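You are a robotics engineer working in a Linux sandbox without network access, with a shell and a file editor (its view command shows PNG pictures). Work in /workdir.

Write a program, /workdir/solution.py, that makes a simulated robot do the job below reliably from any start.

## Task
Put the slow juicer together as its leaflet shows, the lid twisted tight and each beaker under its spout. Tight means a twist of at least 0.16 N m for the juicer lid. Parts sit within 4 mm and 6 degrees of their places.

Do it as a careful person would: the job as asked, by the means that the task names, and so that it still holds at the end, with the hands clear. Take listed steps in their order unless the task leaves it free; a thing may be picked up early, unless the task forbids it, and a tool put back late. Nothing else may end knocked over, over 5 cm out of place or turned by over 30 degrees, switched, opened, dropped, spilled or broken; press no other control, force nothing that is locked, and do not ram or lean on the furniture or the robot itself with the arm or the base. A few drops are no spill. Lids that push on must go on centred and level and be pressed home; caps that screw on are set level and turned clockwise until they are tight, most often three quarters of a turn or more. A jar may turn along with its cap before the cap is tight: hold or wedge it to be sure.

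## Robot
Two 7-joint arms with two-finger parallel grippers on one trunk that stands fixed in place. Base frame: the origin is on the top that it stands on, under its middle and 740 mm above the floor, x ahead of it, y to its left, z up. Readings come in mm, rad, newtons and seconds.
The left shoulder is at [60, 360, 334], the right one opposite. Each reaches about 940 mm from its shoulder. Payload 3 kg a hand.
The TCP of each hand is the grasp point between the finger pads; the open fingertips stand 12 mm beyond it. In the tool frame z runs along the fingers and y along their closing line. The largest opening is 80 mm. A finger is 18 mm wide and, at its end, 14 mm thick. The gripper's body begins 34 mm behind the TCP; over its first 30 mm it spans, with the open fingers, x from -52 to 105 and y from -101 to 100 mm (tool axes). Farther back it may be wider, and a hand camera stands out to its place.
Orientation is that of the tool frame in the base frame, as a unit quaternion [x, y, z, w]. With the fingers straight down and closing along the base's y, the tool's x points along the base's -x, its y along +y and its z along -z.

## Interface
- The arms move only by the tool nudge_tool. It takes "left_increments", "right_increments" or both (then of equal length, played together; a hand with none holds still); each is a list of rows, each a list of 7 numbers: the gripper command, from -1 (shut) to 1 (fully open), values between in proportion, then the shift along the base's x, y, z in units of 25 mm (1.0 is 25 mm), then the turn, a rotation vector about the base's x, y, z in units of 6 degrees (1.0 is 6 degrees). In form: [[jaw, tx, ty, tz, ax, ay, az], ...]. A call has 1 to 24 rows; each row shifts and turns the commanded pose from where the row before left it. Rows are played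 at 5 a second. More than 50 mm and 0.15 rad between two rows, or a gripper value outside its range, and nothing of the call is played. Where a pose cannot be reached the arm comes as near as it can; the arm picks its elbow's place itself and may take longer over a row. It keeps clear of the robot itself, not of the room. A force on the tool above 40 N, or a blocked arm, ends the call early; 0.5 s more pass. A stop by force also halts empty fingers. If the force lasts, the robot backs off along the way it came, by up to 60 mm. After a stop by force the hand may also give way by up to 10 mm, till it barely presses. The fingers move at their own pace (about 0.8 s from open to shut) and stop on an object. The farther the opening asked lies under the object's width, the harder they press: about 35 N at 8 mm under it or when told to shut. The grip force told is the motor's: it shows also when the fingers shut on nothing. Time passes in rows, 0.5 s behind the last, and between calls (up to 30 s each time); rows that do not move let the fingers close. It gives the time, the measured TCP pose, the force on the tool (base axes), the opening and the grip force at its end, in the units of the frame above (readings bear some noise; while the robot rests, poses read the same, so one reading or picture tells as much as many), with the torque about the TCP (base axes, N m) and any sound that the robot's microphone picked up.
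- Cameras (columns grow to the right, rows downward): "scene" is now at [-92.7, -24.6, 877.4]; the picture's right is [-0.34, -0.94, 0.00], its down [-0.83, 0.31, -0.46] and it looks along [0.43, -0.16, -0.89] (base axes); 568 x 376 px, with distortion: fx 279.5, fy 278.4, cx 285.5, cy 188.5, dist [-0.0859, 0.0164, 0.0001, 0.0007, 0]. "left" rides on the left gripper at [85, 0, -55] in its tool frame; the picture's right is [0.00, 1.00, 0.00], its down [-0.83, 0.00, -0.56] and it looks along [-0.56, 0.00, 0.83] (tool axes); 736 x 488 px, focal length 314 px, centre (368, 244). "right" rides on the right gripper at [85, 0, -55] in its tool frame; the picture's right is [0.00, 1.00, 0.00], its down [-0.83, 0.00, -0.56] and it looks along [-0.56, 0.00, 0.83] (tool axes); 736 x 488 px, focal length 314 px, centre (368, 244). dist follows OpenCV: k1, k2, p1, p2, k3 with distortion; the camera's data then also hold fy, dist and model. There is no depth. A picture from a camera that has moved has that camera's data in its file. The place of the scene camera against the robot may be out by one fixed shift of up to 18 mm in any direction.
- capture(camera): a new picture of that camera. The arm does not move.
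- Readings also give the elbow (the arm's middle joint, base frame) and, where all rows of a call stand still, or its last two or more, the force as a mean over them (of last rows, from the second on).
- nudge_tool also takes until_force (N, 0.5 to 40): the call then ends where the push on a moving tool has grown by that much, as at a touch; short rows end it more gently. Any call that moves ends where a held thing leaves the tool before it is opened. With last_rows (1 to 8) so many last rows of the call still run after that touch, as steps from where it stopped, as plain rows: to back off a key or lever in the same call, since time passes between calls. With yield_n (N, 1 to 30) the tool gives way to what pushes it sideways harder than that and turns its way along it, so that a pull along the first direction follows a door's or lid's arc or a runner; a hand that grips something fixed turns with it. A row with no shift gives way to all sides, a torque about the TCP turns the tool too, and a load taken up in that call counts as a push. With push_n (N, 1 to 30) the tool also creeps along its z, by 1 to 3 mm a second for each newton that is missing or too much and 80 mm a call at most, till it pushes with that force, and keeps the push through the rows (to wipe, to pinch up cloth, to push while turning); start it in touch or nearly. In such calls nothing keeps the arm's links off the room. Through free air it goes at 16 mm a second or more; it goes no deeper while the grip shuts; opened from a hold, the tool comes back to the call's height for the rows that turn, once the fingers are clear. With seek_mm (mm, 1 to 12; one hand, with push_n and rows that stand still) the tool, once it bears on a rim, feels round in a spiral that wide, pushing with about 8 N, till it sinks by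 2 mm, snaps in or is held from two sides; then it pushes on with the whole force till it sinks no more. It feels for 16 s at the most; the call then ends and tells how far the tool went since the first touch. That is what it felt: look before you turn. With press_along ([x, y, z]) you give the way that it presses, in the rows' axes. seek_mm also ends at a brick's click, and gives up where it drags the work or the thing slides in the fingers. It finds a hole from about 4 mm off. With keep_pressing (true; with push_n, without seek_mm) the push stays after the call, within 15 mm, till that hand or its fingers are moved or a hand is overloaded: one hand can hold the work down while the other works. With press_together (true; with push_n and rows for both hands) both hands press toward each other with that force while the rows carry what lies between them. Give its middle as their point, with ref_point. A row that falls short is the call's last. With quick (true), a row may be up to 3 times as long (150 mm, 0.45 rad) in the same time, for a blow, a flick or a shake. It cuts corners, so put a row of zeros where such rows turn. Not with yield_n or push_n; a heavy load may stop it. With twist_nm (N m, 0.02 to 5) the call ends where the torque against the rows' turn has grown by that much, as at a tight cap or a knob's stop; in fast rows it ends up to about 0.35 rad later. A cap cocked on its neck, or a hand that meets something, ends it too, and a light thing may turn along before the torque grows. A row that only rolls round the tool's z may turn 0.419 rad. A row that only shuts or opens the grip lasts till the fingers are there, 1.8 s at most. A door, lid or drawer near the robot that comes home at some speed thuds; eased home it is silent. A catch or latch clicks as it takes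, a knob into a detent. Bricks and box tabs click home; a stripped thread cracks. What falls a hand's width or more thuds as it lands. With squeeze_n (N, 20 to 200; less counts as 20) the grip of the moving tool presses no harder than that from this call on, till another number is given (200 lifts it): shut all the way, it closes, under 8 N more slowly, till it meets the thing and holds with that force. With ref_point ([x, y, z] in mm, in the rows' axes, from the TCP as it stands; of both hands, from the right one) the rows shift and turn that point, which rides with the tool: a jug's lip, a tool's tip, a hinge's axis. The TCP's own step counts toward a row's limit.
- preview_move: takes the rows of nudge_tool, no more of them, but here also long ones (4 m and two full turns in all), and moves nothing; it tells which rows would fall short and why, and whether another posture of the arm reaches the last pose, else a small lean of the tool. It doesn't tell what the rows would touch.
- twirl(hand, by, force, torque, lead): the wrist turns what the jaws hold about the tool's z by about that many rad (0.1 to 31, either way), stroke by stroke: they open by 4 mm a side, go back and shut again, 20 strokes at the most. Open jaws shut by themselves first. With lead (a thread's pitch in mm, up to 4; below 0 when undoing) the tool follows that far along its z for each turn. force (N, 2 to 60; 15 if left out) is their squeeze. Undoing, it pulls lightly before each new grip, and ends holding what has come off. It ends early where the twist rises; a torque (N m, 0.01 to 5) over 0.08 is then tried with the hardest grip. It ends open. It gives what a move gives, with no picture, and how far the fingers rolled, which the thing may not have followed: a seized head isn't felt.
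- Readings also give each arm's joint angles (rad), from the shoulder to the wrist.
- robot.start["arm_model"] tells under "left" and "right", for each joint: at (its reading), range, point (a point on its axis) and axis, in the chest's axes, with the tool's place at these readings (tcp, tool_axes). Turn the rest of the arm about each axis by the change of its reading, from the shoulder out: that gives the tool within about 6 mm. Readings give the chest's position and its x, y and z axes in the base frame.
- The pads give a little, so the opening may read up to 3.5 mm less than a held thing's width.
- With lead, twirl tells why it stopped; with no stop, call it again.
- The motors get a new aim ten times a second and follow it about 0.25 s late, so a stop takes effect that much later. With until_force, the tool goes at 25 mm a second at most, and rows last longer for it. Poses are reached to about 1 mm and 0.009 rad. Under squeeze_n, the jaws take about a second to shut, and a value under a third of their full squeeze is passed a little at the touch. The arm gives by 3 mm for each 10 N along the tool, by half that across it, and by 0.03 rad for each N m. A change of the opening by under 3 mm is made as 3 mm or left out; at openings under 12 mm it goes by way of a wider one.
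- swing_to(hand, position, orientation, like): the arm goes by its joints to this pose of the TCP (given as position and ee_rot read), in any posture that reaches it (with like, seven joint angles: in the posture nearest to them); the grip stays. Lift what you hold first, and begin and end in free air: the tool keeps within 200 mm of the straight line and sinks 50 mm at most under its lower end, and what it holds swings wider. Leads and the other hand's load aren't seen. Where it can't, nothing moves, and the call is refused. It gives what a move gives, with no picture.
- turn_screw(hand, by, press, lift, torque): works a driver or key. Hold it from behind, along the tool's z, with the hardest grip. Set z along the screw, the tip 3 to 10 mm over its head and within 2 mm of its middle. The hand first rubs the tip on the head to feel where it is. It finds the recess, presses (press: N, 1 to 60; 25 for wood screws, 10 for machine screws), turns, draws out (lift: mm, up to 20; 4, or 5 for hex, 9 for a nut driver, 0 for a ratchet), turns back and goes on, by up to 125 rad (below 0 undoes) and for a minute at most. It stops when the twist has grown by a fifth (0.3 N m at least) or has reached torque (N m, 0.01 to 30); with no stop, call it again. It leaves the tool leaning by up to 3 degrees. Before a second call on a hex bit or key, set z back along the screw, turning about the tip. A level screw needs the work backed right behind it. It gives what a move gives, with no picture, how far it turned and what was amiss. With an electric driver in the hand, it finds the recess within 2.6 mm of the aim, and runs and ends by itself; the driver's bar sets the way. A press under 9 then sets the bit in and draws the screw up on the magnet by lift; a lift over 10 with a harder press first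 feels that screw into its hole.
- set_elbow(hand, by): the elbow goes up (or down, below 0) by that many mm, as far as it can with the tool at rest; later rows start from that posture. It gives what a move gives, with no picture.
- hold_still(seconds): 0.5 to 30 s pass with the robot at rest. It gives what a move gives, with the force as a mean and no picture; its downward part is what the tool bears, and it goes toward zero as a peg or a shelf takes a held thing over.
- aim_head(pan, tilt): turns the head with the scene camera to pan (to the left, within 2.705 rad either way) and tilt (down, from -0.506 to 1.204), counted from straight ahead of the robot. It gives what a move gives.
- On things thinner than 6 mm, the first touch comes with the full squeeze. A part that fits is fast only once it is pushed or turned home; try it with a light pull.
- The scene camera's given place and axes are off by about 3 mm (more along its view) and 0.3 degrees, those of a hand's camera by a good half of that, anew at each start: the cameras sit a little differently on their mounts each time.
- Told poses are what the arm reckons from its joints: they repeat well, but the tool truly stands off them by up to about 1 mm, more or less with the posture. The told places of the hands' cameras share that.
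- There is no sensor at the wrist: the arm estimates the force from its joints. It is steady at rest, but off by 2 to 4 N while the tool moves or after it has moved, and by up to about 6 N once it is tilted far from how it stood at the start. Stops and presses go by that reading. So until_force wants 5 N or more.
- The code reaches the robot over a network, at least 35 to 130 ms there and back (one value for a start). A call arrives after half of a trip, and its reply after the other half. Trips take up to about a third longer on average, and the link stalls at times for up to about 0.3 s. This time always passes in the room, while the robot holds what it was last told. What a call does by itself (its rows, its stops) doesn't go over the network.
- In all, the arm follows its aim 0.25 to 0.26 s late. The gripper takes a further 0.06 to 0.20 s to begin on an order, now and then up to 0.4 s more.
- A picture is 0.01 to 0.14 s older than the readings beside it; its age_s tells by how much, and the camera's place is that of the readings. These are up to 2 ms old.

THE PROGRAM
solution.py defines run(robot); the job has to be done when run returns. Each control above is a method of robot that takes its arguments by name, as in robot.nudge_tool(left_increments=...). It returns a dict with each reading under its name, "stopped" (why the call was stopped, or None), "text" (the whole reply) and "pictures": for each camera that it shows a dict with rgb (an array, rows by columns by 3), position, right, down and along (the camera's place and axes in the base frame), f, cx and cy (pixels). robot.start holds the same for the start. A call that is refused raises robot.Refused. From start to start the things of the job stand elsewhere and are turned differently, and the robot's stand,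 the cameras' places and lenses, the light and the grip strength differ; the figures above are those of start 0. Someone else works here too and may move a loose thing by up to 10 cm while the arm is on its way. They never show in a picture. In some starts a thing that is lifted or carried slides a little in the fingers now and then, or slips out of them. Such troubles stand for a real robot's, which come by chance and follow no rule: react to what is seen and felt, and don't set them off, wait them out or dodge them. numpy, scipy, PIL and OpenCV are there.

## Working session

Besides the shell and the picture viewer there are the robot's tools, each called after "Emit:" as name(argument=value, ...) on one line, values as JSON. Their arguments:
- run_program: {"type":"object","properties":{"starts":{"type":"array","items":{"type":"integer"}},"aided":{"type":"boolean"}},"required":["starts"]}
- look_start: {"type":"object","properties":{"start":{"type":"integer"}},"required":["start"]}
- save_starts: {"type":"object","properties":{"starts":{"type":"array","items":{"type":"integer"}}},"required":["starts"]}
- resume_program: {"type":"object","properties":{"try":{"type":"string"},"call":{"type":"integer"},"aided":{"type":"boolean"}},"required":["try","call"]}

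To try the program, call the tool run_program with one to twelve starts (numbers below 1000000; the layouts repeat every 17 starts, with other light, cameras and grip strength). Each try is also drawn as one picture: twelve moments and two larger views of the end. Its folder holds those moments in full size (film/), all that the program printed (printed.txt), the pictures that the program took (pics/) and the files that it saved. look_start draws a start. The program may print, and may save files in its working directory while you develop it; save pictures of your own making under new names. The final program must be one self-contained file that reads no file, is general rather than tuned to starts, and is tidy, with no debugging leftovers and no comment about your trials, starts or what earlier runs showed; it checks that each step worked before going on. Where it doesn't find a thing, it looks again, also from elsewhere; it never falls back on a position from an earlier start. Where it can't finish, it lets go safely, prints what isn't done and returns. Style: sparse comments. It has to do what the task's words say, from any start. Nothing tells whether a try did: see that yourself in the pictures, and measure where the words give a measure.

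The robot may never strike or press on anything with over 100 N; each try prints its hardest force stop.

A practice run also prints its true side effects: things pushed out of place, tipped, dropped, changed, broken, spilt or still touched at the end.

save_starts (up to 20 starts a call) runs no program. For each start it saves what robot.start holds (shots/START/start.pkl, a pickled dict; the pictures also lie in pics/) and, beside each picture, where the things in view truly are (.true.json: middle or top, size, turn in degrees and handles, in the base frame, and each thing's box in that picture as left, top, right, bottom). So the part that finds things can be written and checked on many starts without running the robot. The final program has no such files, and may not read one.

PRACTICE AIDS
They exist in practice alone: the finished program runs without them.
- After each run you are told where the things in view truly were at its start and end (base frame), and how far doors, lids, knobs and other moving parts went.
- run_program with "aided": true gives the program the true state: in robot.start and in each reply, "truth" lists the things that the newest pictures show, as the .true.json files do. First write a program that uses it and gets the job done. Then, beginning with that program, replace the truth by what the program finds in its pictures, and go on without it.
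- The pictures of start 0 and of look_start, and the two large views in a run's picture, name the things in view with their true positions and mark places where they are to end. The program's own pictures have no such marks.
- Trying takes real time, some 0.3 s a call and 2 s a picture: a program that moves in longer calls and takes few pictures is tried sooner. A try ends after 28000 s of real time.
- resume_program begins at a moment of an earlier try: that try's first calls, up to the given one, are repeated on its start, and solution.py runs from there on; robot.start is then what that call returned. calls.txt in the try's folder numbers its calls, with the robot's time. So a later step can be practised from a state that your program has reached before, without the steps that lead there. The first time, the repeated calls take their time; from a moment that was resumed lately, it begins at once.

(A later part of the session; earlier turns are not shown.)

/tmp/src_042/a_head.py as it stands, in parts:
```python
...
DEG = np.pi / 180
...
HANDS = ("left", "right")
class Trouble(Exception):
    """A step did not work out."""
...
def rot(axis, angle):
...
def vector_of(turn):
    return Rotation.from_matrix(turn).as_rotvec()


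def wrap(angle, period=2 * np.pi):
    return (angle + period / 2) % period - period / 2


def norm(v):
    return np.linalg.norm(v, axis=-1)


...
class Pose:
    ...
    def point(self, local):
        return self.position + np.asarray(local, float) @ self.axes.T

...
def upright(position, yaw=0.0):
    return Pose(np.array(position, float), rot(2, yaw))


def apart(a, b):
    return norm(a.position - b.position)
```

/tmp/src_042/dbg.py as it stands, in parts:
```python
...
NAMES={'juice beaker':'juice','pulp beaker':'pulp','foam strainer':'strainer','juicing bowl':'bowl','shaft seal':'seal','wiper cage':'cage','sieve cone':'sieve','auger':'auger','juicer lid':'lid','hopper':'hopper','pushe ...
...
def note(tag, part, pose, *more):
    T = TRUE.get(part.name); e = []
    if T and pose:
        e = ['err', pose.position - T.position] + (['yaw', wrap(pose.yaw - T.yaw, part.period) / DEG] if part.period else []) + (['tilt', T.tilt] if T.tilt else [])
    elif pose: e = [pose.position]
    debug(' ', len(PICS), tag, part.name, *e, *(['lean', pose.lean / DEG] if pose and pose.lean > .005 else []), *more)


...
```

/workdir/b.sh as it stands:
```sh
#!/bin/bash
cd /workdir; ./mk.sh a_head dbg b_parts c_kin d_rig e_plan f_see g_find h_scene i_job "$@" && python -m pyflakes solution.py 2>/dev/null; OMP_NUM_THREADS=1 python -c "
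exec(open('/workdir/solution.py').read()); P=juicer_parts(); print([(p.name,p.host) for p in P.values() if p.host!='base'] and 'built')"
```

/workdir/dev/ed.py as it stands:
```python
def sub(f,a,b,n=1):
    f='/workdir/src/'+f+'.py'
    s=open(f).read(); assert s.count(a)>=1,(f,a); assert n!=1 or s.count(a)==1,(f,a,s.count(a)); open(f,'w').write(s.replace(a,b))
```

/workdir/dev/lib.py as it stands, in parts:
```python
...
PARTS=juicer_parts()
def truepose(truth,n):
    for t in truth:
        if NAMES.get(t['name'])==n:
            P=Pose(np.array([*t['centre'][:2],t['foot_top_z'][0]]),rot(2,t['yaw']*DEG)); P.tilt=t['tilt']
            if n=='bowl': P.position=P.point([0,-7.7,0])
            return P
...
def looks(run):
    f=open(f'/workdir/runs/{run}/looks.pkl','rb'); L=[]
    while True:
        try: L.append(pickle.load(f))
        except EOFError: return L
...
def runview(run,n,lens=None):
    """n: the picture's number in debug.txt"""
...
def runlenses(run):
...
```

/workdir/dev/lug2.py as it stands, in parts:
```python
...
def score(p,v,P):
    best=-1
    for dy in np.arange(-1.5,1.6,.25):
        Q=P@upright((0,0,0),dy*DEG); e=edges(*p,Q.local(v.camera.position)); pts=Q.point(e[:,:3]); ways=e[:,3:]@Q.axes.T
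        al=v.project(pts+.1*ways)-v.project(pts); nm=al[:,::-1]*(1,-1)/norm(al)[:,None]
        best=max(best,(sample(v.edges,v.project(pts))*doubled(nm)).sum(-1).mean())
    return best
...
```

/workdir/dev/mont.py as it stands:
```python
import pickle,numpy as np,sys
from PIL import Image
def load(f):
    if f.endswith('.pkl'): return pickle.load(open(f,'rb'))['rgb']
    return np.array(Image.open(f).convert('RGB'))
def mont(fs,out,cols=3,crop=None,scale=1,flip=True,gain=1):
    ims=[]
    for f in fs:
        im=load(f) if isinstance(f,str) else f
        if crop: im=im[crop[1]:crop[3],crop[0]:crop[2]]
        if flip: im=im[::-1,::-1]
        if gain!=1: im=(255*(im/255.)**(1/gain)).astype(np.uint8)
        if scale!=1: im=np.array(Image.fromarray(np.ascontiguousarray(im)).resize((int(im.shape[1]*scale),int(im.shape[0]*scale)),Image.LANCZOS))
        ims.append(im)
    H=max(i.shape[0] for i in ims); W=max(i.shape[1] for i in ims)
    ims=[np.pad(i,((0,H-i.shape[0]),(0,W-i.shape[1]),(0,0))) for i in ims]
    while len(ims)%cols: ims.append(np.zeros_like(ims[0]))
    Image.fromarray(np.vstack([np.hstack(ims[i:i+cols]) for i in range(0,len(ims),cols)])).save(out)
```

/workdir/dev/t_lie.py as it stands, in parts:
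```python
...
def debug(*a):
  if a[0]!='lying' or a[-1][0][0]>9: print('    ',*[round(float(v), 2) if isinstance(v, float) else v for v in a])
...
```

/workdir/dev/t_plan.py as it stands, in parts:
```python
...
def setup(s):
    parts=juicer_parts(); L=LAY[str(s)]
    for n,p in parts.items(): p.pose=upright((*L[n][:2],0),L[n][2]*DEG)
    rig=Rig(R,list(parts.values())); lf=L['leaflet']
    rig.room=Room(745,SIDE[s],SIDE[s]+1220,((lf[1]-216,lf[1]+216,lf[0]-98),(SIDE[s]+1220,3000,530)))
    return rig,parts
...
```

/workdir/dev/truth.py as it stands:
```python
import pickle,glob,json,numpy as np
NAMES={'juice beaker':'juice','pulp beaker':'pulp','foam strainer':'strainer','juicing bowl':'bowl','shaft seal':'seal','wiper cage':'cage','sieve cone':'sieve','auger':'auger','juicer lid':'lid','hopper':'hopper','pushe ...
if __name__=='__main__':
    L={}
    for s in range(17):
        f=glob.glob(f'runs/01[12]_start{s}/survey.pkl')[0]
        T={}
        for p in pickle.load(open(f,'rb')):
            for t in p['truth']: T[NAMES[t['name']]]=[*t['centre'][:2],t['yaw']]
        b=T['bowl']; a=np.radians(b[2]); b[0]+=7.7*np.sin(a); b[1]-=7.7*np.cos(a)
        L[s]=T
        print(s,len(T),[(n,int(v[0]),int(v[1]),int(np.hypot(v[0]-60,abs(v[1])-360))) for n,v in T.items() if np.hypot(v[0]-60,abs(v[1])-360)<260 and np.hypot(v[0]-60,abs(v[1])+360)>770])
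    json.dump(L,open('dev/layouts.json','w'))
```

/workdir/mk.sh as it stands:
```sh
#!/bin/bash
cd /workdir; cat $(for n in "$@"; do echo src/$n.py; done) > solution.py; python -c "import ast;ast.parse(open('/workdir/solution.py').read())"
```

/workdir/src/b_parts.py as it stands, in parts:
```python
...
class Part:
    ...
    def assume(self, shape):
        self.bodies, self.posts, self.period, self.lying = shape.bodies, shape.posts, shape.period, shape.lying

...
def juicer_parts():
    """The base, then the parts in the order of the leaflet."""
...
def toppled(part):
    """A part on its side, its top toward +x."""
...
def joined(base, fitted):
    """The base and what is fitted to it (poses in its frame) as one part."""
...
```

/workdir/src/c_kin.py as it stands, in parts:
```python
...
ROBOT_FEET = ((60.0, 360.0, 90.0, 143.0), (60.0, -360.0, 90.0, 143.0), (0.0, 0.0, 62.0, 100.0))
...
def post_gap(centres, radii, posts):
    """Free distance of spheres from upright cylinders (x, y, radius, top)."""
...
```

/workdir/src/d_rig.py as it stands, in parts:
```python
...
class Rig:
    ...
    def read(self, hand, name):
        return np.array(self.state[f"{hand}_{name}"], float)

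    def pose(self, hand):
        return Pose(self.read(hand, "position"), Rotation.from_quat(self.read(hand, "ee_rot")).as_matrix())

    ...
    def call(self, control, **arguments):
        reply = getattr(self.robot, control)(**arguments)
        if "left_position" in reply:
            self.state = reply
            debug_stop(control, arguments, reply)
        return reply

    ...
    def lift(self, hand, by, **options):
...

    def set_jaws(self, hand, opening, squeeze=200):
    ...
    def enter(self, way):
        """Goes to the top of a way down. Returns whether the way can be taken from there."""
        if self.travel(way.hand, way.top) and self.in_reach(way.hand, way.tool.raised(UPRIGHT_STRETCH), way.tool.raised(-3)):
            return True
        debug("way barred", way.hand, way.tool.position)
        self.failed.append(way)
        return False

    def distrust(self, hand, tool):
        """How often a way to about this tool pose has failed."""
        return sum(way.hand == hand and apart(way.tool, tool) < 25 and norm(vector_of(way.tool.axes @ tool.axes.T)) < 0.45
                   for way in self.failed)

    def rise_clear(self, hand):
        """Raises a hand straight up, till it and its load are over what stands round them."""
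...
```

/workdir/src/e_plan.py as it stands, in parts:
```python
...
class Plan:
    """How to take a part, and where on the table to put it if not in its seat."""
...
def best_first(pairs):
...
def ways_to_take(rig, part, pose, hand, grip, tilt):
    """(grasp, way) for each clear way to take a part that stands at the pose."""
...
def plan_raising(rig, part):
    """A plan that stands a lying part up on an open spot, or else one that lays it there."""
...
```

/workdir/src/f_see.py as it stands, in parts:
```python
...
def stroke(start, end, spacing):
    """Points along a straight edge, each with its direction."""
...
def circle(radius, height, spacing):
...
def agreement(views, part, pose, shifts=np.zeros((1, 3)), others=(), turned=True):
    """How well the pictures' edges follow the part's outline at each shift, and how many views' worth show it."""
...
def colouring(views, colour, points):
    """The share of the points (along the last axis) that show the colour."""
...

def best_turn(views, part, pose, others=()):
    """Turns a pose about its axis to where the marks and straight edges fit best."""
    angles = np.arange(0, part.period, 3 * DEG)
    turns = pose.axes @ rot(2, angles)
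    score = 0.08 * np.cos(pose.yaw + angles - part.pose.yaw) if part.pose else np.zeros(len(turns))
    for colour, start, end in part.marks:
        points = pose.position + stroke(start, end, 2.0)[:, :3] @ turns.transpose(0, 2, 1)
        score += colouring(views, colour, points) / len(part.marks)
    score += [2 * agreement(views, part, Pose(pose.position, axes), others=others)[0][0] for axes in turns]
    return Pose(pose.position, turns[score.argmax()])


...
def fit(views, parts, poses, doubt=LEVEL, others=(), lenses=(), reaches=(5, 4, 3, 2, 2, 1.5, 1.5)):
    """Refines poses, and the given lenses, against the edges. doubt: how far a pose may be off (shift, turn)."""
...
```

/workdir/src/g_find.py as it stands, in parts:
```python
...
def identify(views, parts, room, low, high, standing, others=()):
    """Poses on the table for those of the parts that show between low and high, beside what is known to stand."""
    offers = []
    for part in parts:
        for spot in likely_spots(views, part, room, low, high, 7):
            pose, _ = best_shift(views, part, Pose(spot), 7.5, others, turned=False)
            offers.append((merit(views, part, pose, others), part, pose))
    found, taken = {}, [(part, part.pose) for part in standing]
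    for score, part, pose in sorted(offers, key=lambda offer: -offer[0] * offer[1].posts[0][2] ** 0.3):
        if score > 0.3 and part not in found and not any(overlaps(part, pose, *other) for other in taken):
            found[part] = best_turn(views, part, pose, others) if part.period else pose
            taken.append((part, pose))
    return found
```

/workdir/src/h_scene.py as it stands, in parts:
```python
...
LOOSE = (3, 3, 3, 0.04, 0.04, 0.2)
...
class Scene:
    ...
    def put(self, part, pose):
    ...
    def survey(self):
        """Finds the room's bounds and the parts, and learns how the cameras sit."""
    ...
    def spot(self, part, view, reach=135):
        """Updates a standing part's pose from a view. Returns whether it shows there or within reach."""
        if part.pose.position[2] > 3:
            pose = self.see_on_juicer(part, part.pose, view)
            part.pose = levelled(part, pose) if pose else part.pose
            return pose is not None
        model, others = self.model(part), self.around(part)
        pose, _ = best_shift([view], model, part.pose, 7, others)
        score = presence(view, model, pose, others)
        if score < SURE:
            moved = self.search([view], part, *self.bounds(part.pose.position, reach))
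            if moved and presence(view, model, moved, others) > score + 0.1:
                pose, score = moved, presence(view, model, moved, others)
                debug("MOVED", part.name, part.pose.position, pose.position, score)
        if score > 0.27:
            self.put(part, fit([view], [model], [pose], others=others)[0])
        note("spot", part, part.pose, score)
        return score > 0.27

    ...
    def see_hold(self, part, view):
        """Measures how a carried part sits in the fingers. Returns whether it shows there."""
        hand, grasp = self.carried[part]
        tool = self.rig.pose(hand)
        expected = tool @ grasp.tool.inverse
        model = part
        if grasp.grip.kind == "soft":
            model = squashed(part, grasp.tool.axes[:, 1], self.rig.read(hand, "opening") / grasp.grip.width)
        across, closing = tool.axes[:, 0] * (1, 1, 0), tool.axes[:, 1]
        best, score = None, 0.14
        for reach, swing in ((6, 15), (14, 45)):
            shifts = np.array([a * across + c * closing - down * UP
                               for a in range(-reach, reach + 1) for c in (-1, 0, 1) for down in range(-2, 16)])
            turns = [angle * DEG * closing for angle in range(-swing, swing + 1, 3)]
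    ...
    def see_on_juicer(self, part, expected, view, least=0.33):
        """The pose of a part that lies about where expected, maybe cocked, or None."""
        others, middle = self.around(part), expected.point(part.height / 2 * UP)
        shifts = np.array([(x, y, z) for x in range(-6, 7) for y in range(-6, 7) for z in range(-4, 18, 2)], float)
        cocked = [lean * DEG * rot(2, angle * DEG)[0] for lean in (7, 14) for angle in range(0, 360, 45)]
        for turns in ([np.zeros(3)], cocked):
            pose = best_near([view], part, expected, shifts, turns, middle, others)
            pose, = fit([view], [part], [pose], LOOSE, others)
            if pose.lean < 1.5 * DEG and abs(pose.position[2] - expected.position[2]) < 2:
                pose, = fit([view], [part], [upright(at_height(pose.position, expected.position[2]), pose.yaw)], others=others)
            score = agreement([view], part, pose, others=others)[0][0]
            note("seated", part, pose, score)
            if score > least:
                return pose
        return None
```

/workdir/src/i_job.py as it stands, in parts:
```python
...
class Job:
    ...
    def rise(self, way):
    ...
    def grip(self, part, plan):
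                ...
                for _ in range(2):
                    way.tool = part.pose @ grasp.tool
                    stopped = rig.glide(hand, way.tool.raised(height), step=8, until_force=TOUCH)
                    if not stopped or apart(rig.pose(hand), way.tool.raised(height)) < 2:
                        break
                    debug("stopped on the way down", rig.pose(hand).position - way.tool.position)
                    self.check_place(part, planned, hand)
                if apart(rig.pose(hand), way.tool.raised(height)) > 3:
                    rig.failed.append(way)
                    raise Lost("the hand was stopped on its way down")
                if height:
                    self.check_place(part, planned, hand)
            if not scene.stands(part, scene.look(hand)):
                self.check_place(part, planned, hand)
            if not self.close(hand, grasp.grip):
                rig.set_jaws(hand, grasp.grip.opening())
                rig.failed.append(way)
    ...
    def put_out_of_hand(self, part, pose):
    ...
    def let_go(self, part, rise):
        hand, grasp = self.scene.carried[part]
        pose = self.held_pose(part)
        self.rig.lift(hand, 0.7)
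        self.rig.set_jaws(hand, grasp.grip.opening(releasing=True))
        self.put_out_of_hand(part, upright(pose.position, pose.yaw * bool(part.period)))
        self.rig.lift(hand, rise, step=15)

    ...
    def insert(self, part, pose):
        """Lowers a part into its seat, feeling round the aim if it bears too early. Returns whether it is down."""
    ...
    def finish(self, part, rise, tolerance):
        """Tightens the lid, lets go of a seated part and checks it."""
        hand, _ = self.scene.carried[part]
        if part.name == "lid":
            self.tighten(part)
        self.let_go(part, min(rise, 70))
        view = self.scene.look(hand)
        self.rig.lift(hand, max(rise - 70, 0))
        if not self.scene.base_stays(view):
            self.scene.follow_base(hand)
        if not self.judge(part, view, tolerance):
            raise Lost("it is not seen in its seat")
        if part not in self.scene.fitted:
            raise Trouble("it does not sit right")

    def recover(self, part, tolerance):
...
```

```bash
cd /workdir && cat > dev/cagestat.py <<'E'
import sys,glob,re,os; sys.path.insert(0,'/workdir/dev')
from lib import *
np.set_printoptions(precision=1,suppress=True)
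name=sys.argv[1]
for d in sorted(glob.glob('/workdir/runs/0[3-9]*')):
    if not os.path.exists(d+'/debug.txt') or not os.path.exists(d+'/looks.pkl'): continue
    T=open(d+'/debug.txt').read().splitlines(); L=looks(os.path.basename(d)); last=None; low=None
    for l in T:
        m=re.match(r'\s+(\d+) hold '+name,l)
        if m: last=int(m[1])
        if l.startswith('lowered '+name): low=l
        if l.startswith('PLACE '+name) and last and L[last-1]['truth']:
            k=L[last-1]; h=k['hand']; t=[t for t in k['truth'] if name in t['name']]
            if not t: continue
            R=Rotation.from_quat(k['state'][h+'_ee_rot']).as_matrix()
            y=np.degrees(np.arctan2(R[1,1],R[0,1]))-t[0]['yaw']
            print(os.path.basename(d),h[0],'rel yaw %.0f'%((y+45)%180-45),'tilt %.0f'%np.degrees(np.arcsin(R[2,0])),k['state'][h+'_opening'],low.split(']')[0].split('[')[1],low[-5:],'|',l.split('truly')[1][9:])
E
python dev/cagestat.py cage; echo; python dev/cagestat.py sieve
```

```text
038_start0 r rel yaw 90 tilt 0 70.6  0.5  0.  -0.3  True | [0., 1., 0.]), -179.0)
038_start1 l rel yaw 120 tilt 0 71.0  0.3  0.5 -0.6  True | [-1.1, -0.9,  0. ]), 0.0)
038_start3 r rel yaw 75 tilt 0 69.8 -0.   0.4 -0.7  True | [0., 0., 0.]), 0.0)
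038_start5 r rel yaw 15 tilt -15 70.2  0.1  0.4 -0.2  True | [ 2. , -1.1,  0. ]), -179.0)
039_start12 r rel yaw 105 tilt 0 70.2  0.7  0.2 -0.7  True | [0., 0., 0.]), 1.0)
039_start13 l rel yaw -44 tilt 0 70.4 -0.8 -0.3 -0.3  True | [-1., -0.,  0.]), -179.0)
039_start14 r rel yaw 45 tilt -0 69.6  0.4  0.1 -0.5  True | [0., 0., 0.]), 0.0)
039_start15 r rel yaw 120 tilt -15 70.4  0.7  0.1 -0.5  True | [0.8, 1.2, 0. ]), 180.0)
039_start16 r rel yaw 75 tilt -0 69.5  0.5  0.3 -0.4 False | [-1.1,  0.9,  0. ]), 1.0)
039_start3 r rel yaw 75 tilt -0 69.4  0.1 -0.4 -1.  False | [-0.1,  1. ,  0. ]), 0.0)
039_start6 l rel yaw 104 tilt 0 69.8  0.3 -0.1 -0.2  True | [ 1. , -0.1,  0. ]), -179.0)
039_start7 r rel yaw 30 tilt 0 70.7  0.4  0.5 -0.2  True | [0., 0., 0.]), 0.0)
039_start8 r rel yaw 90 tilt -15 70.2  0.6 -0.5  0.1  True | [0., 1., 0.]), 0.0)
041_start11 r rel yaw 15 tilt 0 69.8  0.8  0.5 -0.4  True | [-1. , -0.1,  0. ]), -180.0)
041_start16 r rel yaw 0 tilt 0 69.1  0.1  0.7 -0.6  True | [-0.9, -1.1,  0. ]), -180.0)
041_start20 r rel yaw 75 tilt -0 70.6  0.1  0.8 -0.9  True | [0.9, 1.1, 0. ]), 0.0)
041_start21 r rel yaw -30 tilt -0 70.8 -0.4  0.7 -0.8  True | [-0.9, -1.1,  0. ]), 0.0)
041_start22 r rel yaw 15 tilt -15 70.7 -0.7 -0.3 -0.2  True | [ 0.9, -2. ,  0. ]), -179.0)
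041_start23 l rel yaw -15 tilt 0 69.6 -0.1  0.1 -0.2  True | [0., 0., 0.]), -1.0)
041_start24 r rel yaw -1 tilt 0 69.9  1.2  0.5 -0.2  True | [0., 0., 0.]), 180.0)
041_start26 r rel yaw -15 tilt 0 70.5 -0.1  0.5 -0.6  True | [0., 0., 0.]), 180.0)
041_start27 r rel yaw -30 tilt 0 70.3  1.2  0.9 -0.   True | [ 1., -2.,  0.]), -180.0)
041_start28 r rel yaw 16 tilt 0 70.0 0.6 0.7 0.1  True | [ 0.1, -1. ,  0. ]), -179.0)
044_start0 r rel yaw 90 tilt 0 70.3  0.3  0.2 -0.3  True | [0., 2., 0.]), 180.0)
046_start5 r rel yaw 15 tilt -15 70.2 -0.5  0.1 -0.3  True | [ 1., -0.,  0.]), -179.0)
046_start9 r rel yaw -15 tilt 0 69.9  0.6 -0.4 -0.5 False | [0., 1., 0.]), 180.0)
047_start12 r rel yaw 104 tilt 0 70.4  0.6 -0.  -0.8  True | [0., 0., 0.]), 1.0)
047_start5 r rel yaw 15 tilt -15 70.5  0.7  0.9 -0.2  True | [ 1., -1.,  0.]), -179.0)
047_start9 r rel yaw -14 tilt 0 70.2  0.2 -0.3 -0.6  True | [1., 0., 0.]), 180.0)
048_start30 l rel yaw -45 tilt 0 71.0  0.6 -0.5 -0.7 False | [0., 0., 0.]), 180.0)
048_start31 r rel yaw 120 tilt -0 70.3 -0.   0.3 -0.8 False | [0., 0., 0.]), 180.0)
048_start32 r rel yaw -30 tilt -15 70.6  0.8 -0.1 -0.2 False | [-1.3,  1.8,  0. ]), -179.0)
048_start33 r rel yaw 75 tilt 0 70.8  0.2  0.3 -0.  False | [0.8, 3.1, 0. ]), 0.0)
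048_start33 r rel yaw 75 tilt 0 70.6  0.1 -0.1 -0.3  True | [ 1.1, -1.9,  0. ]), 6.0)
048_start33 r rel yaw 76 tilt 0 70.6 -0.6 -0.6 -0.4  True | [ 3.1, -1.8,  0. ]), 8.0)
048_start33 r rel yaw 63 tilt -0 70.8 -0.2  0.5 -0.1  True | [0., 0., 0.]), 13.0)
048_start35 l rel yaw 121 tilt 0 69.9  0.  -0.6 -0.7  True | [0.1, 1. , 0. ]), -1.0)

038_start0 l rel yaw 113 tilt -15 54.3  0.5 -0.1 -0.5  True | [-1.,  2.,  0.]), -37.0)
038_start1 l rel yaw -15 tilt 0 54.6  0.2  0.7 -1.   True | [-1.1, -0.9,  0. ]), 89.0)
038_start3 r rel yaw 76 tilt 0 53.4 -0.   0.7 -0.9  True | [1. , 0.1, 0. ]), -122.0)
038_start5 l rel yaw 49 tilt 0 53.5  0.7  0.  -0.4  True | [ 1., -1.,  0.]), -33.0)
039_start12 l rel yaw -7 tilt -15 53.8 -0.4 -0.4 -0.2  True | [-0.9, -1.1,  0. ]), 78.0)
039_start13 l rel yaw 8 tilt 0 54.0 -0.4  0.6 -0.4  True | [-0.,  1.,  0.]), 128.0)
039_start14 r rel yaw 43 tilt 0 53.5  0.7  0.9 -0.5  True | [-1.,  0.,  0.]), 17.0)
039_start15 l rel yaw -17 tilt 15 53.8  0.4  0.1 -0.5 False | [1. , 0.2, 0. ]), -118.0)
039_start16 l rel yaw 109 tilt 0 52.9  0.2  0.3 -0.1  True | [0., 0., 0.]), -108.0)
039_start3 r rel yaw 76 tilt -0 53.4  0.4  0.7 -0.5  True | [0., 0., 0.]), 178.0)
039_start6 l rel yaw -22 tilt -15 53.4  0.  -0.1 -0.3 False | [0.1, 1. , 0. ]), -38.0)
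039_start7 l rel yaw -41 tilt 0 54.0  0.4 -0.4 -0.3 False | [ 0., -1.,  0.]), 85.0)
039_start8 l rel yaw 63 tilt 0 53.3  0.3  0.2 -0.4  True | [0., 1., 0.]), -3.0)
041_start11 l rel yaw 12 tilt -15 53.8  0.1 -0.  -0.1  True | [0., 0., 0.]), -12.0)
041_start16 l rel yaw 108 tilt 0 52.9  0.5 -0.6  0.3  True | [0., 0., 0.]), -48.0)
041_start20 r rel yaw 77 tilt 0 54.6  0.4  0.1 -0.7  True | [1. , 0.1, 0. ]), -122.0)
041_start21 l rel yaw 72 tilt 0 54.0  1.   0.2 -0.   True | [1. , 0.1, 0. ]), -147.0)
041_start22 l rel yaw 48 tilt -0 54.2 -0.2 -0.9 -0.4  True | [0., 1., 0.]), -32.0)
041_start23 l rel yaw -22 tilt -15 53.2 -0.1 -0.6 -0.   True | [-0.1, -1. ,  0. ]), -8.0)
041_start24 l rel yaw 114 tilt 0 53.1  0.9 -0.7  0.5  True | [ 0., -1.,  0.]), 111.0)
041_start26 l rel yaw 108 tilt 0 53.7  0.2 -0.   0.2  True | [1., 0., 0.]), -15.0)
041_start27 l rel yaw 48 tilt -0 53.7  0.8 -0.3  0.  False | [ 1., -1.,  0.]), 177.0)
041_start28 l rel yaw 13 tilt -15 54.0 -0.6 -0.2 -0.4  True | [1. , 0.1, 0. ]), -13.0)
044_start0 l rel yaw 113 tilt -15 54.0  0.3 -0.9 -0.1 False | [0., 0., 0.]), -38.0)
046_start5 l rel yaw 48 tilt 0 53.5 -0.3 -0.8 -0.2  True | [1.1, 2. , 0. ]), -29.0)
046_start9 l rel yaw 108 tilt 0 53.3  1.3  0.3 -0.8  True | [-1.,  1.,  0.]), -17.0)
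047_start12 l rel yaw -7 tilt -15 53.8  0.6 -0.6 -0.2  True | [-1. , -0.1,  0. ]), 79.0)
047_start5 l rel yaw 48 tilt 0 53.5  0.3  1.  -0.2  True | [-0., -1.,  0.]), 121.0)
047_start9 l rel yaw 108 tilt -0 53.3  0.5 -0.5 -0.6  True | [0., 1., 0.]), -93.0)
048_start30 l rel yaw 4 tilt 0 53.8 -0.5 -0.2  0.3  True | [1., 0., 0.]), 131.0)
048_start31 r rel yaw 73 tilt 0 53.8  0.3  0.5 -0.3  True | [-1.,  0.,  0.]), 46.0)
048_start32 l rel yaw -17 tilt 15 54.0  1.6 -1.4 -0.9 False | [0.6, 2.1, 0. ]), -116.0)
048_start32 l rel yaw 6 tilt -0 53.6  2.2 -0.5 -0.3 False | [-0.3,  2. ,  0. ]), -96.0)
048_start33 l rel yaw 108 tilt 0 53.8 -0.1 -1.1 -0.2 False | [0., 0., 0.]), -48.0)
048_start35 l rel yaw -15 tilt 0 53.6  0.7  0.2 -0.8 False | [-1. ,  0.1,  0. ]), 14.0)
```

```bash
cd /workdir && cat dev/lib.py; cat dev/ed.py
```

```text
import sys,json,time,pickle,glob,os
os.environ['OMP_NUM_THREADS']='1'
for _n in 'a_head dbg b_parts c_kin d_rig e_plan f_see g_find'.split(): exec(compile(open(f'/workdir/src/{_n}.py').read(),_n,'exec'))
sys.path.insert(0,'/workdir/dev')
from truth import NAMES
from mont import mont
PARTS=juicer_parts()
def truepose(truth,n):
    for t in truth:
        if NAMES.get(t['name'])==n:
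            P=Pose(np.array([*t['centre'][:2],t['foot_top_z'][0]]),rot(2,t['yaw']*DEG)); P.tilt=t['tilt']
            if n=='bowl': P.position=P.point([0,-7.7,0])
            return P
def mkview(p,lens=None):
    h=p['hand']; st=p['state']; sph=[MAST]
    for hh in HANDS:
        q=np.array(st.get(f'{hh}_joint angles',PARKED)); c,r=link_spheres(hh,q[None]); k=LINKS[:,0]<(5 if hh==h else 9); sph.append(np.c_[c[0],r][k])
    v=View(p,lens or Lens(wood=np.array([.2,.3,0])),st[f'{h}_opening'],np.vstack(sph)); v.truth=p['truth']; v.hand=h; return v
def overlay(v,P,pad=12,size=500,gain=1.5,P2=None):
    uv=v.project(P); lo=np.clip(uv.min(0)-pad,0,None); hi=np.minimum(uv.max(0)+pad,[735,487]); s=size/max(hi-lo)
    rgb=v.rgb.copy(); rgb[v.depth<3000]*=np.array([.8,.8,1.2],np.float32)
    M=np.array([[s,0,-lo[0]*s],[0,s,-lo[1]*s]]); im=cv2.warpAffine((255*(rgb.clip(0,255)/255.)**(1/gain)).astype(np.uint8),M,(size,size),flags=cv2.INTER_CUBIC)
    for u in (uv-lo)*s: cv2.circle(im,(int(u[0]*16),int(u[1]*16)),18,(0,255,0),-1,cv2.LINE_AA,4)
    if P2 is not None:
        for u in (v.project(P2)-lo)*s: cv2.circle(im,(int(u[0]*16),int(u[1]*16)),22,(0,0,255),-1,cv2.LINE_AA,4)
    return im
def survey(s):
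    return pickle.load(open(glob.glob(f'/workdir/runs/01[12]_start{s}/survey.pkl')[0],'rb'))[1:]
LAY=json.load(open('/workdir/dev/layouts.json'))

def surveyviews(s):
    lenses={h:Lens() for h in HANDS}
    vs=[mkview(p,lenses[p['hand']]) for p in survey(s)]
    G=flat_grid((100,-520),(500,400),8)
    for h in HANDS:
        lenses[h].wood=np.median(np.vstack([v.tone(G)[v.sees(G)] for v in vs if v.hand==h]),0)*(1,1,0)
    T={}
    for v in vs:
        for n in PARTS:
            P=truepose(v.truth,n)
            if P is not None: T[n]=P
    return vs,lenses,T

def looks(run):
    f=open(f'/workdir/runs/{run}/looks.pkl','rb'); L=[]
    while True:
        try: L.append(pickle.load(f))
        except EOFError: return L
def picfiles(run):
    return [f for f in sorted(glob.glob(f"/workdir/runs/{run}/pics/*.png"),key=lambda f:int(os.path.basename(f).split("_")[0])) if not os.path.basename(f).startswith('000')]
def runview(run,n,lens=None):
    """n: the picture's number in debug.txt"""
    from PIL import Image
    L=looks(run)[n-1]; f=picfiles(run)[n-1]; j=json.load(open(f[:-4]+'.json'))
    j=j.get('camera',j); j['rgb']=np.array(Image.open(f).convert('RGB')); h=L['hand']; st=L['state']; o=other_hand(h)
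    sph=np.vstack([MAST,arm_spheres(h,np.array(st[f'{h}_joint angles']))[:np.sum(LINKS[:,0]<5)],arm_spheres(o,np.array(st[f'{o}_joint angles']))])
    v=View(j,lens or Lens(wood=np.array([.2,.3,0])),st[f'{h}_opening'],sph); v.hand=h; v.raw=j['rgb']; v.state=st
    v.tool=Pose(np.array(st[f'{h}_position']),Rotation.from_quat(st[f'{h}_ee_rot']).as_matrix()); v.truth=L.get('truth'); v.file=f
    return v
def runlenses(run):
    import re
    out={}; L=looks(run)
    for l in open(f'/workdir/runs/{run}/debug.txt'):
        if ' calibrated ' in l:
            e=np.array(re.findall(r'\[([^\]]*)\]',l)[-1].split(),float)/(1,1,1,57.3,57.3,57.3)
            out[L[int(l.split()[0])-1]['hand']]=Lens(e)
    for h in out:
        learn_wood([runview(run,n+1,out[h]) for n in range(10) if L[n]['hand']==h])
    return {n+1:out[l['hand']] for n,l in enumerate(L)}
def sub(f,a,b,n=1):
    f='/workdir/src/'+f+'.py'
    s=open(f).read(); assert s.count(a)>=1,(f,a); assert n!=1 or s.count(a)==1,(f,a,s.count(a)); open(f,'w').write(s.replace(a,b))
```

```bash
cd /workdir && cat > dev/t_yaw.py <<'E'
import sys,re; sys.path.insert(0,'/workdir/dev')
from lib import *
np.set_printoptions(precision=1,suppress=True,linewidth=200)
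def local_turn(views,part,pose,others=(),within=21):
    angles=np.arange(-within,within+1,3)*DEG; turns=pose.axes@rot(2,angles); score=-0.1*np.abs(angles)
    for colour,start,end in part.marks:
        points=pose.position+stroke(start,end,2.0)[:,:3]@turns.transpose(0,2,1)
        score+=colouring(views,colour,points)/len(part.marks)
    score+=[2*agreement(views,part,Pose(pose.position,axes),others=others)[0][0] for axes in turns]
    return Pose(pose.position,turns[score.argmax()])
for name in ('cage','bowl'):
  for tag in ('seated','spot'):
    E=[]
    for d in sorted(glob.glob('/workdir/runs/04[1-8]*')):
        run=os.path.basename(d)
        if not os.path.exists(d+'/debug.txt'): continue
        ns=[int(m[1]) for l in open(d+'/debug.txt') if (m:=re.match(rf'\s+(\d+) {tag} {name} err',l))]
        if not ns: continue
        try: lens=runlenses(run)
        except Exception: continue
        for n in ns:
            v=runview(run,n,lens[n]); P=truepose(v.truth,name); B=truepose(v.truth,'base')
            if P is None: continue
            part=PARTS[name]; others=[]
            if tag=='seated' and B is not None: others=[replace(joined(PARTS['base'],{PARTS['base']:upright((0,0,0))}),pose=B)]
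            row=[]
            for off in (0,12):
                p0=P@upright((.5,0,0),off*DEG)
                a=fit([v],[part],[p0],others=others)[0]; b=fit([v],[part],[local_turn([v],part,p0,others)],others=others)[0]
                row+=[wrap(a.yaw-P.yaw)/DEG,wrap(b.yaw-P.yaw)/DEG]
            E.append(row)
            if max(abs(row[1]),abs(row[3]))>2.5: print(run,n,np.array(row))
    E=np.abs(E); print(name,tag,len(E),'median',np.median(E,0),'n>2.5',(E>2.5).sum(0))
E
python dev/t_yaw.py
```

```text
cage seated 30 median [ 0.2  0.2 11.6  0.2] n>2.5 [ 0  0 30  0]
cage spot 52 median [ 0.3  0.3 11.7  0.3] n>2.5 [ 0  0 52  0]
bowl seated 21 median [ 0.2  0.2 12.4  0.2] n>2.5 [ 0  0 21  0]
047_start12 63 [-0.9 -0.9 11.9  4.9]
bowl spot 44 median [ 0.3  0.4 11.9  0.4] n>2.5 [ 0  0 44  1]
```

```bash
cd /workdir && cp -r src /tmp/src_048 && python - <<'E'
exec(open('/workdir/dev/ed.py').read())
sub('f_see','''def best_turn(views, part, pose, others=()):
    """Turns a pose about its axis to where the marks and straight edges fit best."""
    angles = np.arange(0, part.period, 3 * DEG)
''','''def best_turn(views, part, pose, others=(), within=np.pi):
    """Turns a pose about its axis to where the marks and straight edges fit best."""
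    if not part.period:
        return pose
    angles = wrap(np.arange(0, part.period, 3 * DEG), part.period)
    angles = angles[np.abs(angles) <= within]
''')
sub('g_find','best_turn(views, part, pose, others) if part.period else pose','best_turn(views, part, pose, others)')
sub('h_scene','''            self.put(part, fit([view], [model], [pose], others=others)[0])
        note("spot"''','''            pose = pose if part is self.base else best_turn([view], model, pose, others, 22 * DEG)
            self.put(part, fit([view], [model], [pose], others=others)[0])
        note("spot"''')
sub('h_scene','''            pose, = fit([view], [part], [pose], LOOSE, others)
            if pose.lean''','''            pose, = fit([view], [part], [best_turn([view], part, pose, others, 22 * DEG)], LOOSE, others)
            if pose.lean''')
sub('d_rig','''        self.failed.append(way)
        return False
''','''        self.failed.append((way.hand, way.tool))
        return False
''')
sub('d_rig','''        return sum(way.hand == hand and apart(way.tool, tool) < 25 and norm(vector_of(way.tool.axes @ tool.axes.T)) < 0.45
                   for way in self.failed)''','''        return sum(apart(tried, tool) < 25 and norm(vector_of(tried.axes @ tool.axes.T)) < 0.45
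                   for which, tried in self.failed if which == hand)''')
sub('i_job','rig.failed.append(way)','rig.failed.append((hand, way.tool))',2)
sub('i_job','''        self.let_go(part, min(rise, 70))
''','''        tool = self.rig.pose(hand)
        self.let_go(part, min(rise, 70))
''')
sub('i_job','''        if part not in self.scene.fitted:
            raise Trouble("it does not sit right")''','''        if part not in self.scene.fitted:
            self.rig.failed.append((hand, tool))
            raise Trouble("it does not sit right")''')
sub('i_job','''        self.rig.set_jaws(hand, grasp.grip.opening(releasing=True))
        self.put_out_of_hand''','''        released = grasp.grip.opening(releasing=True)
        # A ring held from inside jumps if the fingers leave it at once.
        for opening in np.linspace(self.rig.jaw[hand], released, 7)[1:] if grasp.grip.kind == "inside" and released else [released]:
            self.rig.set_jaws(hand, opening)
        self.put_out_of_hand''')
E
cat dev/t_lie.py; cat dev/t_plan.py
```

```text
exec(open('/workdir/dev/lib.py').read()); exec(open('/workdir/src/h_scene.py').read())
def debug(*a):
  if a[0]!='lying' or a[-1][0][0]>9: print('    ',*[round(float(v), 2) if isinstance(v, float) else v for v in a])
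class R: pass
IM=[]
def trial(run,name,ns,known=None):
    LS=runlenses(run); L=looks(run); P=juicer_parts(); rig=R(); rig.room=Room(); measure_room([runview(run,n,LS[n]) for n in range(1,11)],rig.room)
    sc=Scene(rig,P)
    for l in L[:ns[-1]]:
        for n in P:
            T=truepose(l['truth'],n)
            if T is not None: P[n].pose=T
    truth=[t for l in L[:ns[-1]] for t in l['truth'] if NAMES.get(t['name'])==name][-1]
    for n,p in P.items():
        if p.pose is not None and p.pose.tilt>20: p.pose=None
        elif n!='base' and p.pose.position[2]>3: sc.fitted[p]=P['base'].pose.inverse@p.pose
    vs=[runview(run,n,LS[n]) for n in ns]; t=time.time()
    print(run,name,ns,truth['centre'],truth['yaw'],truth['tilt'])
    ok=sc.pick_out(vs,P[name],vs[0].camera.point(400*np.array([0,-.24,.97]))); p=P[name]
    if ok: print('  =>',bool(p.lying),p.pose.position,round(p.pose.yaw/DEG),[round(float(presence(v,p,p.pose,sc.around(p))),2) for v in vs],round(time.time()-t,1))
    else: print('  => none')
    if ok and p.lying: IM.append(overlay(vs[0],shown_edges(vs[0],p,p.pose,spacing=5)[0],size=250))
if __name__=='__main__':
  for a in [('041_start26','auger',(72,73)),('041_start26','auger',(73,74)),('041_start26','auger',(75,77)),('043_start0','pusher',(22,23)),('043_start0','pulp',(28,29)),('043_start0','pulp',(29,30)),('043_start0','juice',(34,35)),('043_start0','juice',(35,36)),
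          ('043_start5','pusher',(24,25)),('043_start5','pulp',(30,31)),('043_start5','juice',(36,37)),('043_start0','juice',(28,29)),('043_start5','auger',(24,25)),('043_start0','auger',(28,29)),('043_start5','pulp',(24,25))]: trial(*a)
  from PIL import Image
  while len(IM)%6: IM.append(IM[0]*0)
  Image.fromarray(np.vstack([np.hstack(IM[i:i+6]) for i in range(0,len(IM),6)])).save('/tmp/show.png')
exec(open('dev/lib.py').read())
SIDE=[-794,-546,-594,-692,-694,-542,-792,-794,-694,-594,-794,-794,-796,-794,-594,-794,-694]
class R:
    start={f'{h}_{k}':v for h in HANDS for k,v in {'position':[0,0,0],'ee_rot':[0,1,0,0],'joint angles':PARKED,'opening':80}.items()}
def setup(s):
    parts=juicer_parts(); L=LAY[str(s)]
    for n,p in parts.items(): p.pose=upright((*L[n][:2],0),L[n][2]*DEG)
    rig=Rig(R,list(parts.values())); lf=L['leaflet']
    rig.room=Room(745,SIDE[s],SIDE[s]+1220,((lf[1]-216,lf[1]+216,lf[0]-98),(SIDE[s]+1220,3000,530)))
    return rig,parts
if __name__=='__main__':
  for s in map(int,sys.argv[1:]):
    rig,parts=setup(s); stack=[parts['base']]; txt=''; t0=time.time()
    for n,p in list(parts.items())[1:]:
        seat=parts['base'].pose@upright(p.seat)
        for k in range(2):
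            pl=plan_move(rig,p,seat,stack)
            if pl is None: txt+=f' {n}:NONE{p.pose.position[:2]}'; break
            tilt=np.degrees(np.arcsin(-pl.grasp.tool.axes[2,0]))
            if pl.spot is None:
                old=p.pose; p.pose=None; put=ways_to_seat(rig,p,pl.take.hand,pl.grasp,seat,stack)[0][1]; p.pose=old
                if pl.take.cost+put.cost>5 or abs(tilt)>1 or k: txt+=f' {n}:{pl.take.hand[0]}{-tilt:.0f}/{pl.take.cost:.1f}/{put.cost:.1f}'
                break
            txt+=f' {n}:RELAY g{p.grips.index(pl.grasp.grip)} {pl.take.hand[0]}{-tilt:.0f}/{pl.take.cost:.1f}{pl.take.offset[:2].round()}{p.pose.position[:2]}>{pl.spot.position[:2]}'; p.pose=pl.spot
        p.pose=seat; stack.append(p)
    print(s,f'{time.time()-t0:.0f}s',txt,flush=True)
```

```bash
cd /workdir && cat > dev/t_mc.py <<'E'
import sys; sys.argv=['x']+sys.argv[1:]; _a=sys.argv; _n=__name__; __name__='lib'
exec(open('/workdir/dev/t_plan.py').read()); __name__=_n
np.set_printoptions(precision=0,suppress=True,linewidth=200)
def scenario(s,name,seed,shape=0):
    rig,parts=setup(s); base=parts['base']; part=parts[name]; R_=np.random.default_rng(seed*1000+s)
    for n,p in list(parts.items())[1:]:
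        if n==name: break
        p.pose=base.pose@upright(p.seat)
    a,b=part.pose.position,base.pose.point(part.seat); part.pose=None
    sh=toppled(part) if not isinstance(part.resting[0],tuple) else toppled(part,*part.resting[shape]); part.assume(sh)
    posts=rig.posts(parts.values())+list(ROBOT_FEET)
    body=[(r,h) for bd in juicer_parts()[name].bodies if bd.centred for r,h in bd.section if r>0]
    pts=part.lying.point(np.vstack([circle(r,h,8)[:,:3] for r,h in body]))
    def gap(P):
        q=P.point(pts); return min(post_gap(q,np.zeros(len(q)),posts),rig.room.gap(q,np.zeros(len(q)))+8)
    while True:
        P=upright((a+R_.random()*(b-a)+R_.normal(0,60,3))*(1,1,0),R_.random()*7)
        if gap(P)>0 and P.position[0]>0: break
    for k in range(int(R_.exponential(30))):
        Q=P@upright((0,2,0))
        if gap(Q)<0 or Q.position[0]<0: break
        P=Q
    part.pose=P; return rig,parts,part,gap(P)
if __name__=='__main__':
    for name in _a[1].split(','):
        res=[]; t=time.time()
        for s in range(17):
            for seed in range(int(_a[2])):
                rig,parts,part,g=scenario(s,name,seed); pl=plan_raising(rig,part)
                res.append('-' if not pl else 'S' if pl.stands_it_up else 'm')
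        print(name,''.join(res),res.count('-'),'/',len(res),'%.1fs each'%((time.time()-t)/len(res)),flush=True)
E
(OMP_NUM_THREADS=1 python dev/t_mc.py pulp,juice 3 & OMP_NUM_THREADS=1 python dev/t_mc.py auger,pusher 3; wait)
```

```text
(no output)
```

```bash
cd /workdir && sed -i "s/_n=__name__; __name__='lib'/_main=__name__; __name__='lib'/; s/__name__=_n$/__name__=_main/" dev/t_mc.py && (OMP_NUM_THREADS=1 python dev/t_mc.py pulp,juice 3 & OMP_NUM_THREADS=1 python dev/t_mc.py auger,pusher 3; wait)
```

```text
pulp -SSSSm--SSSmmm--S-SS-S-SmSmSS-SSSSmSSSS-mSm-mSm-SSS 12 / 51 0.4s each
auger -mSmSSSmSSSm-S-Sm-SS-Sm-SmSSSmm-m-S-S-SSSSSSSSS---- 14 / 51 0.6s each
juice Smm--m-SS-SSS-m--mmS-SmmmSSS-SSmS-S-S---SSS--SmmS-S 17 / 51 0.3s each
pusher SSSmSmS-S-SmSSSSSSSm-mmmSSSSS-m-mmSmSSSmSSSSSSSmSmm 5 / 51 0.6s each
```

```bash
cd /workdir && cat > src/x_drop.py <<'E'


def run(robot):
    job = Job(robot); rig, scene = job.rig, job.scene
    scene.survey()
    R = np.random.default_rng(int(rig.state['time'] * 100))
    parts = list(job.parts.values())[1:]
    for part in parts:
        try:
            takes = best_first(p for tilt in (0, 15, -15) for hand in HANDS for p in ways_to_take(rig, part, part.pose, hand, part.grips[0], tilt * DEG)[:1])
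            if not takes: continue
            grasp, take = takes[0]; hand = take.hand
            job.grip(part, Plan(grasp, take)); job.rise(take); rig.lift(hand, 35)
            start = rig.aim[hand]; d = (job.base.pose.point(part.seat) - start.position) * (1, 1, 0)
            rows = rig.rows(hand, start, Pose(start.position + d, start.axes), 50)
            k = R.integers(0, max(len(rows) - 1, 1))
            o = grasp.grip.opening(releasing=True) / 40 - 1
            rows = [r if i < k else [o] + r[1:] for i, r in enumerate(rows)]
            rig.call('nudge_tool', **{f'{hand}_increments': rows[:k + 3]})
            rig.aim[hand] = rig.pose(hand); rig.jaw[hand] = grasp.grip.opening(releasing=True)
            rig.call('hold_still', seconds=1.5)
            job.put_out_of_hand(part, None)
            T = [t for c in (hand, 'scene') for t in robot.capture(camera=c)['truth'] if NAMES.get(t['name']) == part.name]
            debug('DROP', part.name, k, len(rows), T and (T[0]['centre'], T[0]['tilt']))
            if T: part.pose = upright((*T[0]['centre'][:2], 0))
        except (Trouble, Failure) as e:
            debug('harness', part.name, repr(e))
            if part in scene.carried: rig.set_jaws(scene.carried[part][0], 40); job.put_out_of_hand(part, None)
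            for hand in HANDS: rig.rise_clear(hand)
E
./b.sh x_drop
```

```text
built
```

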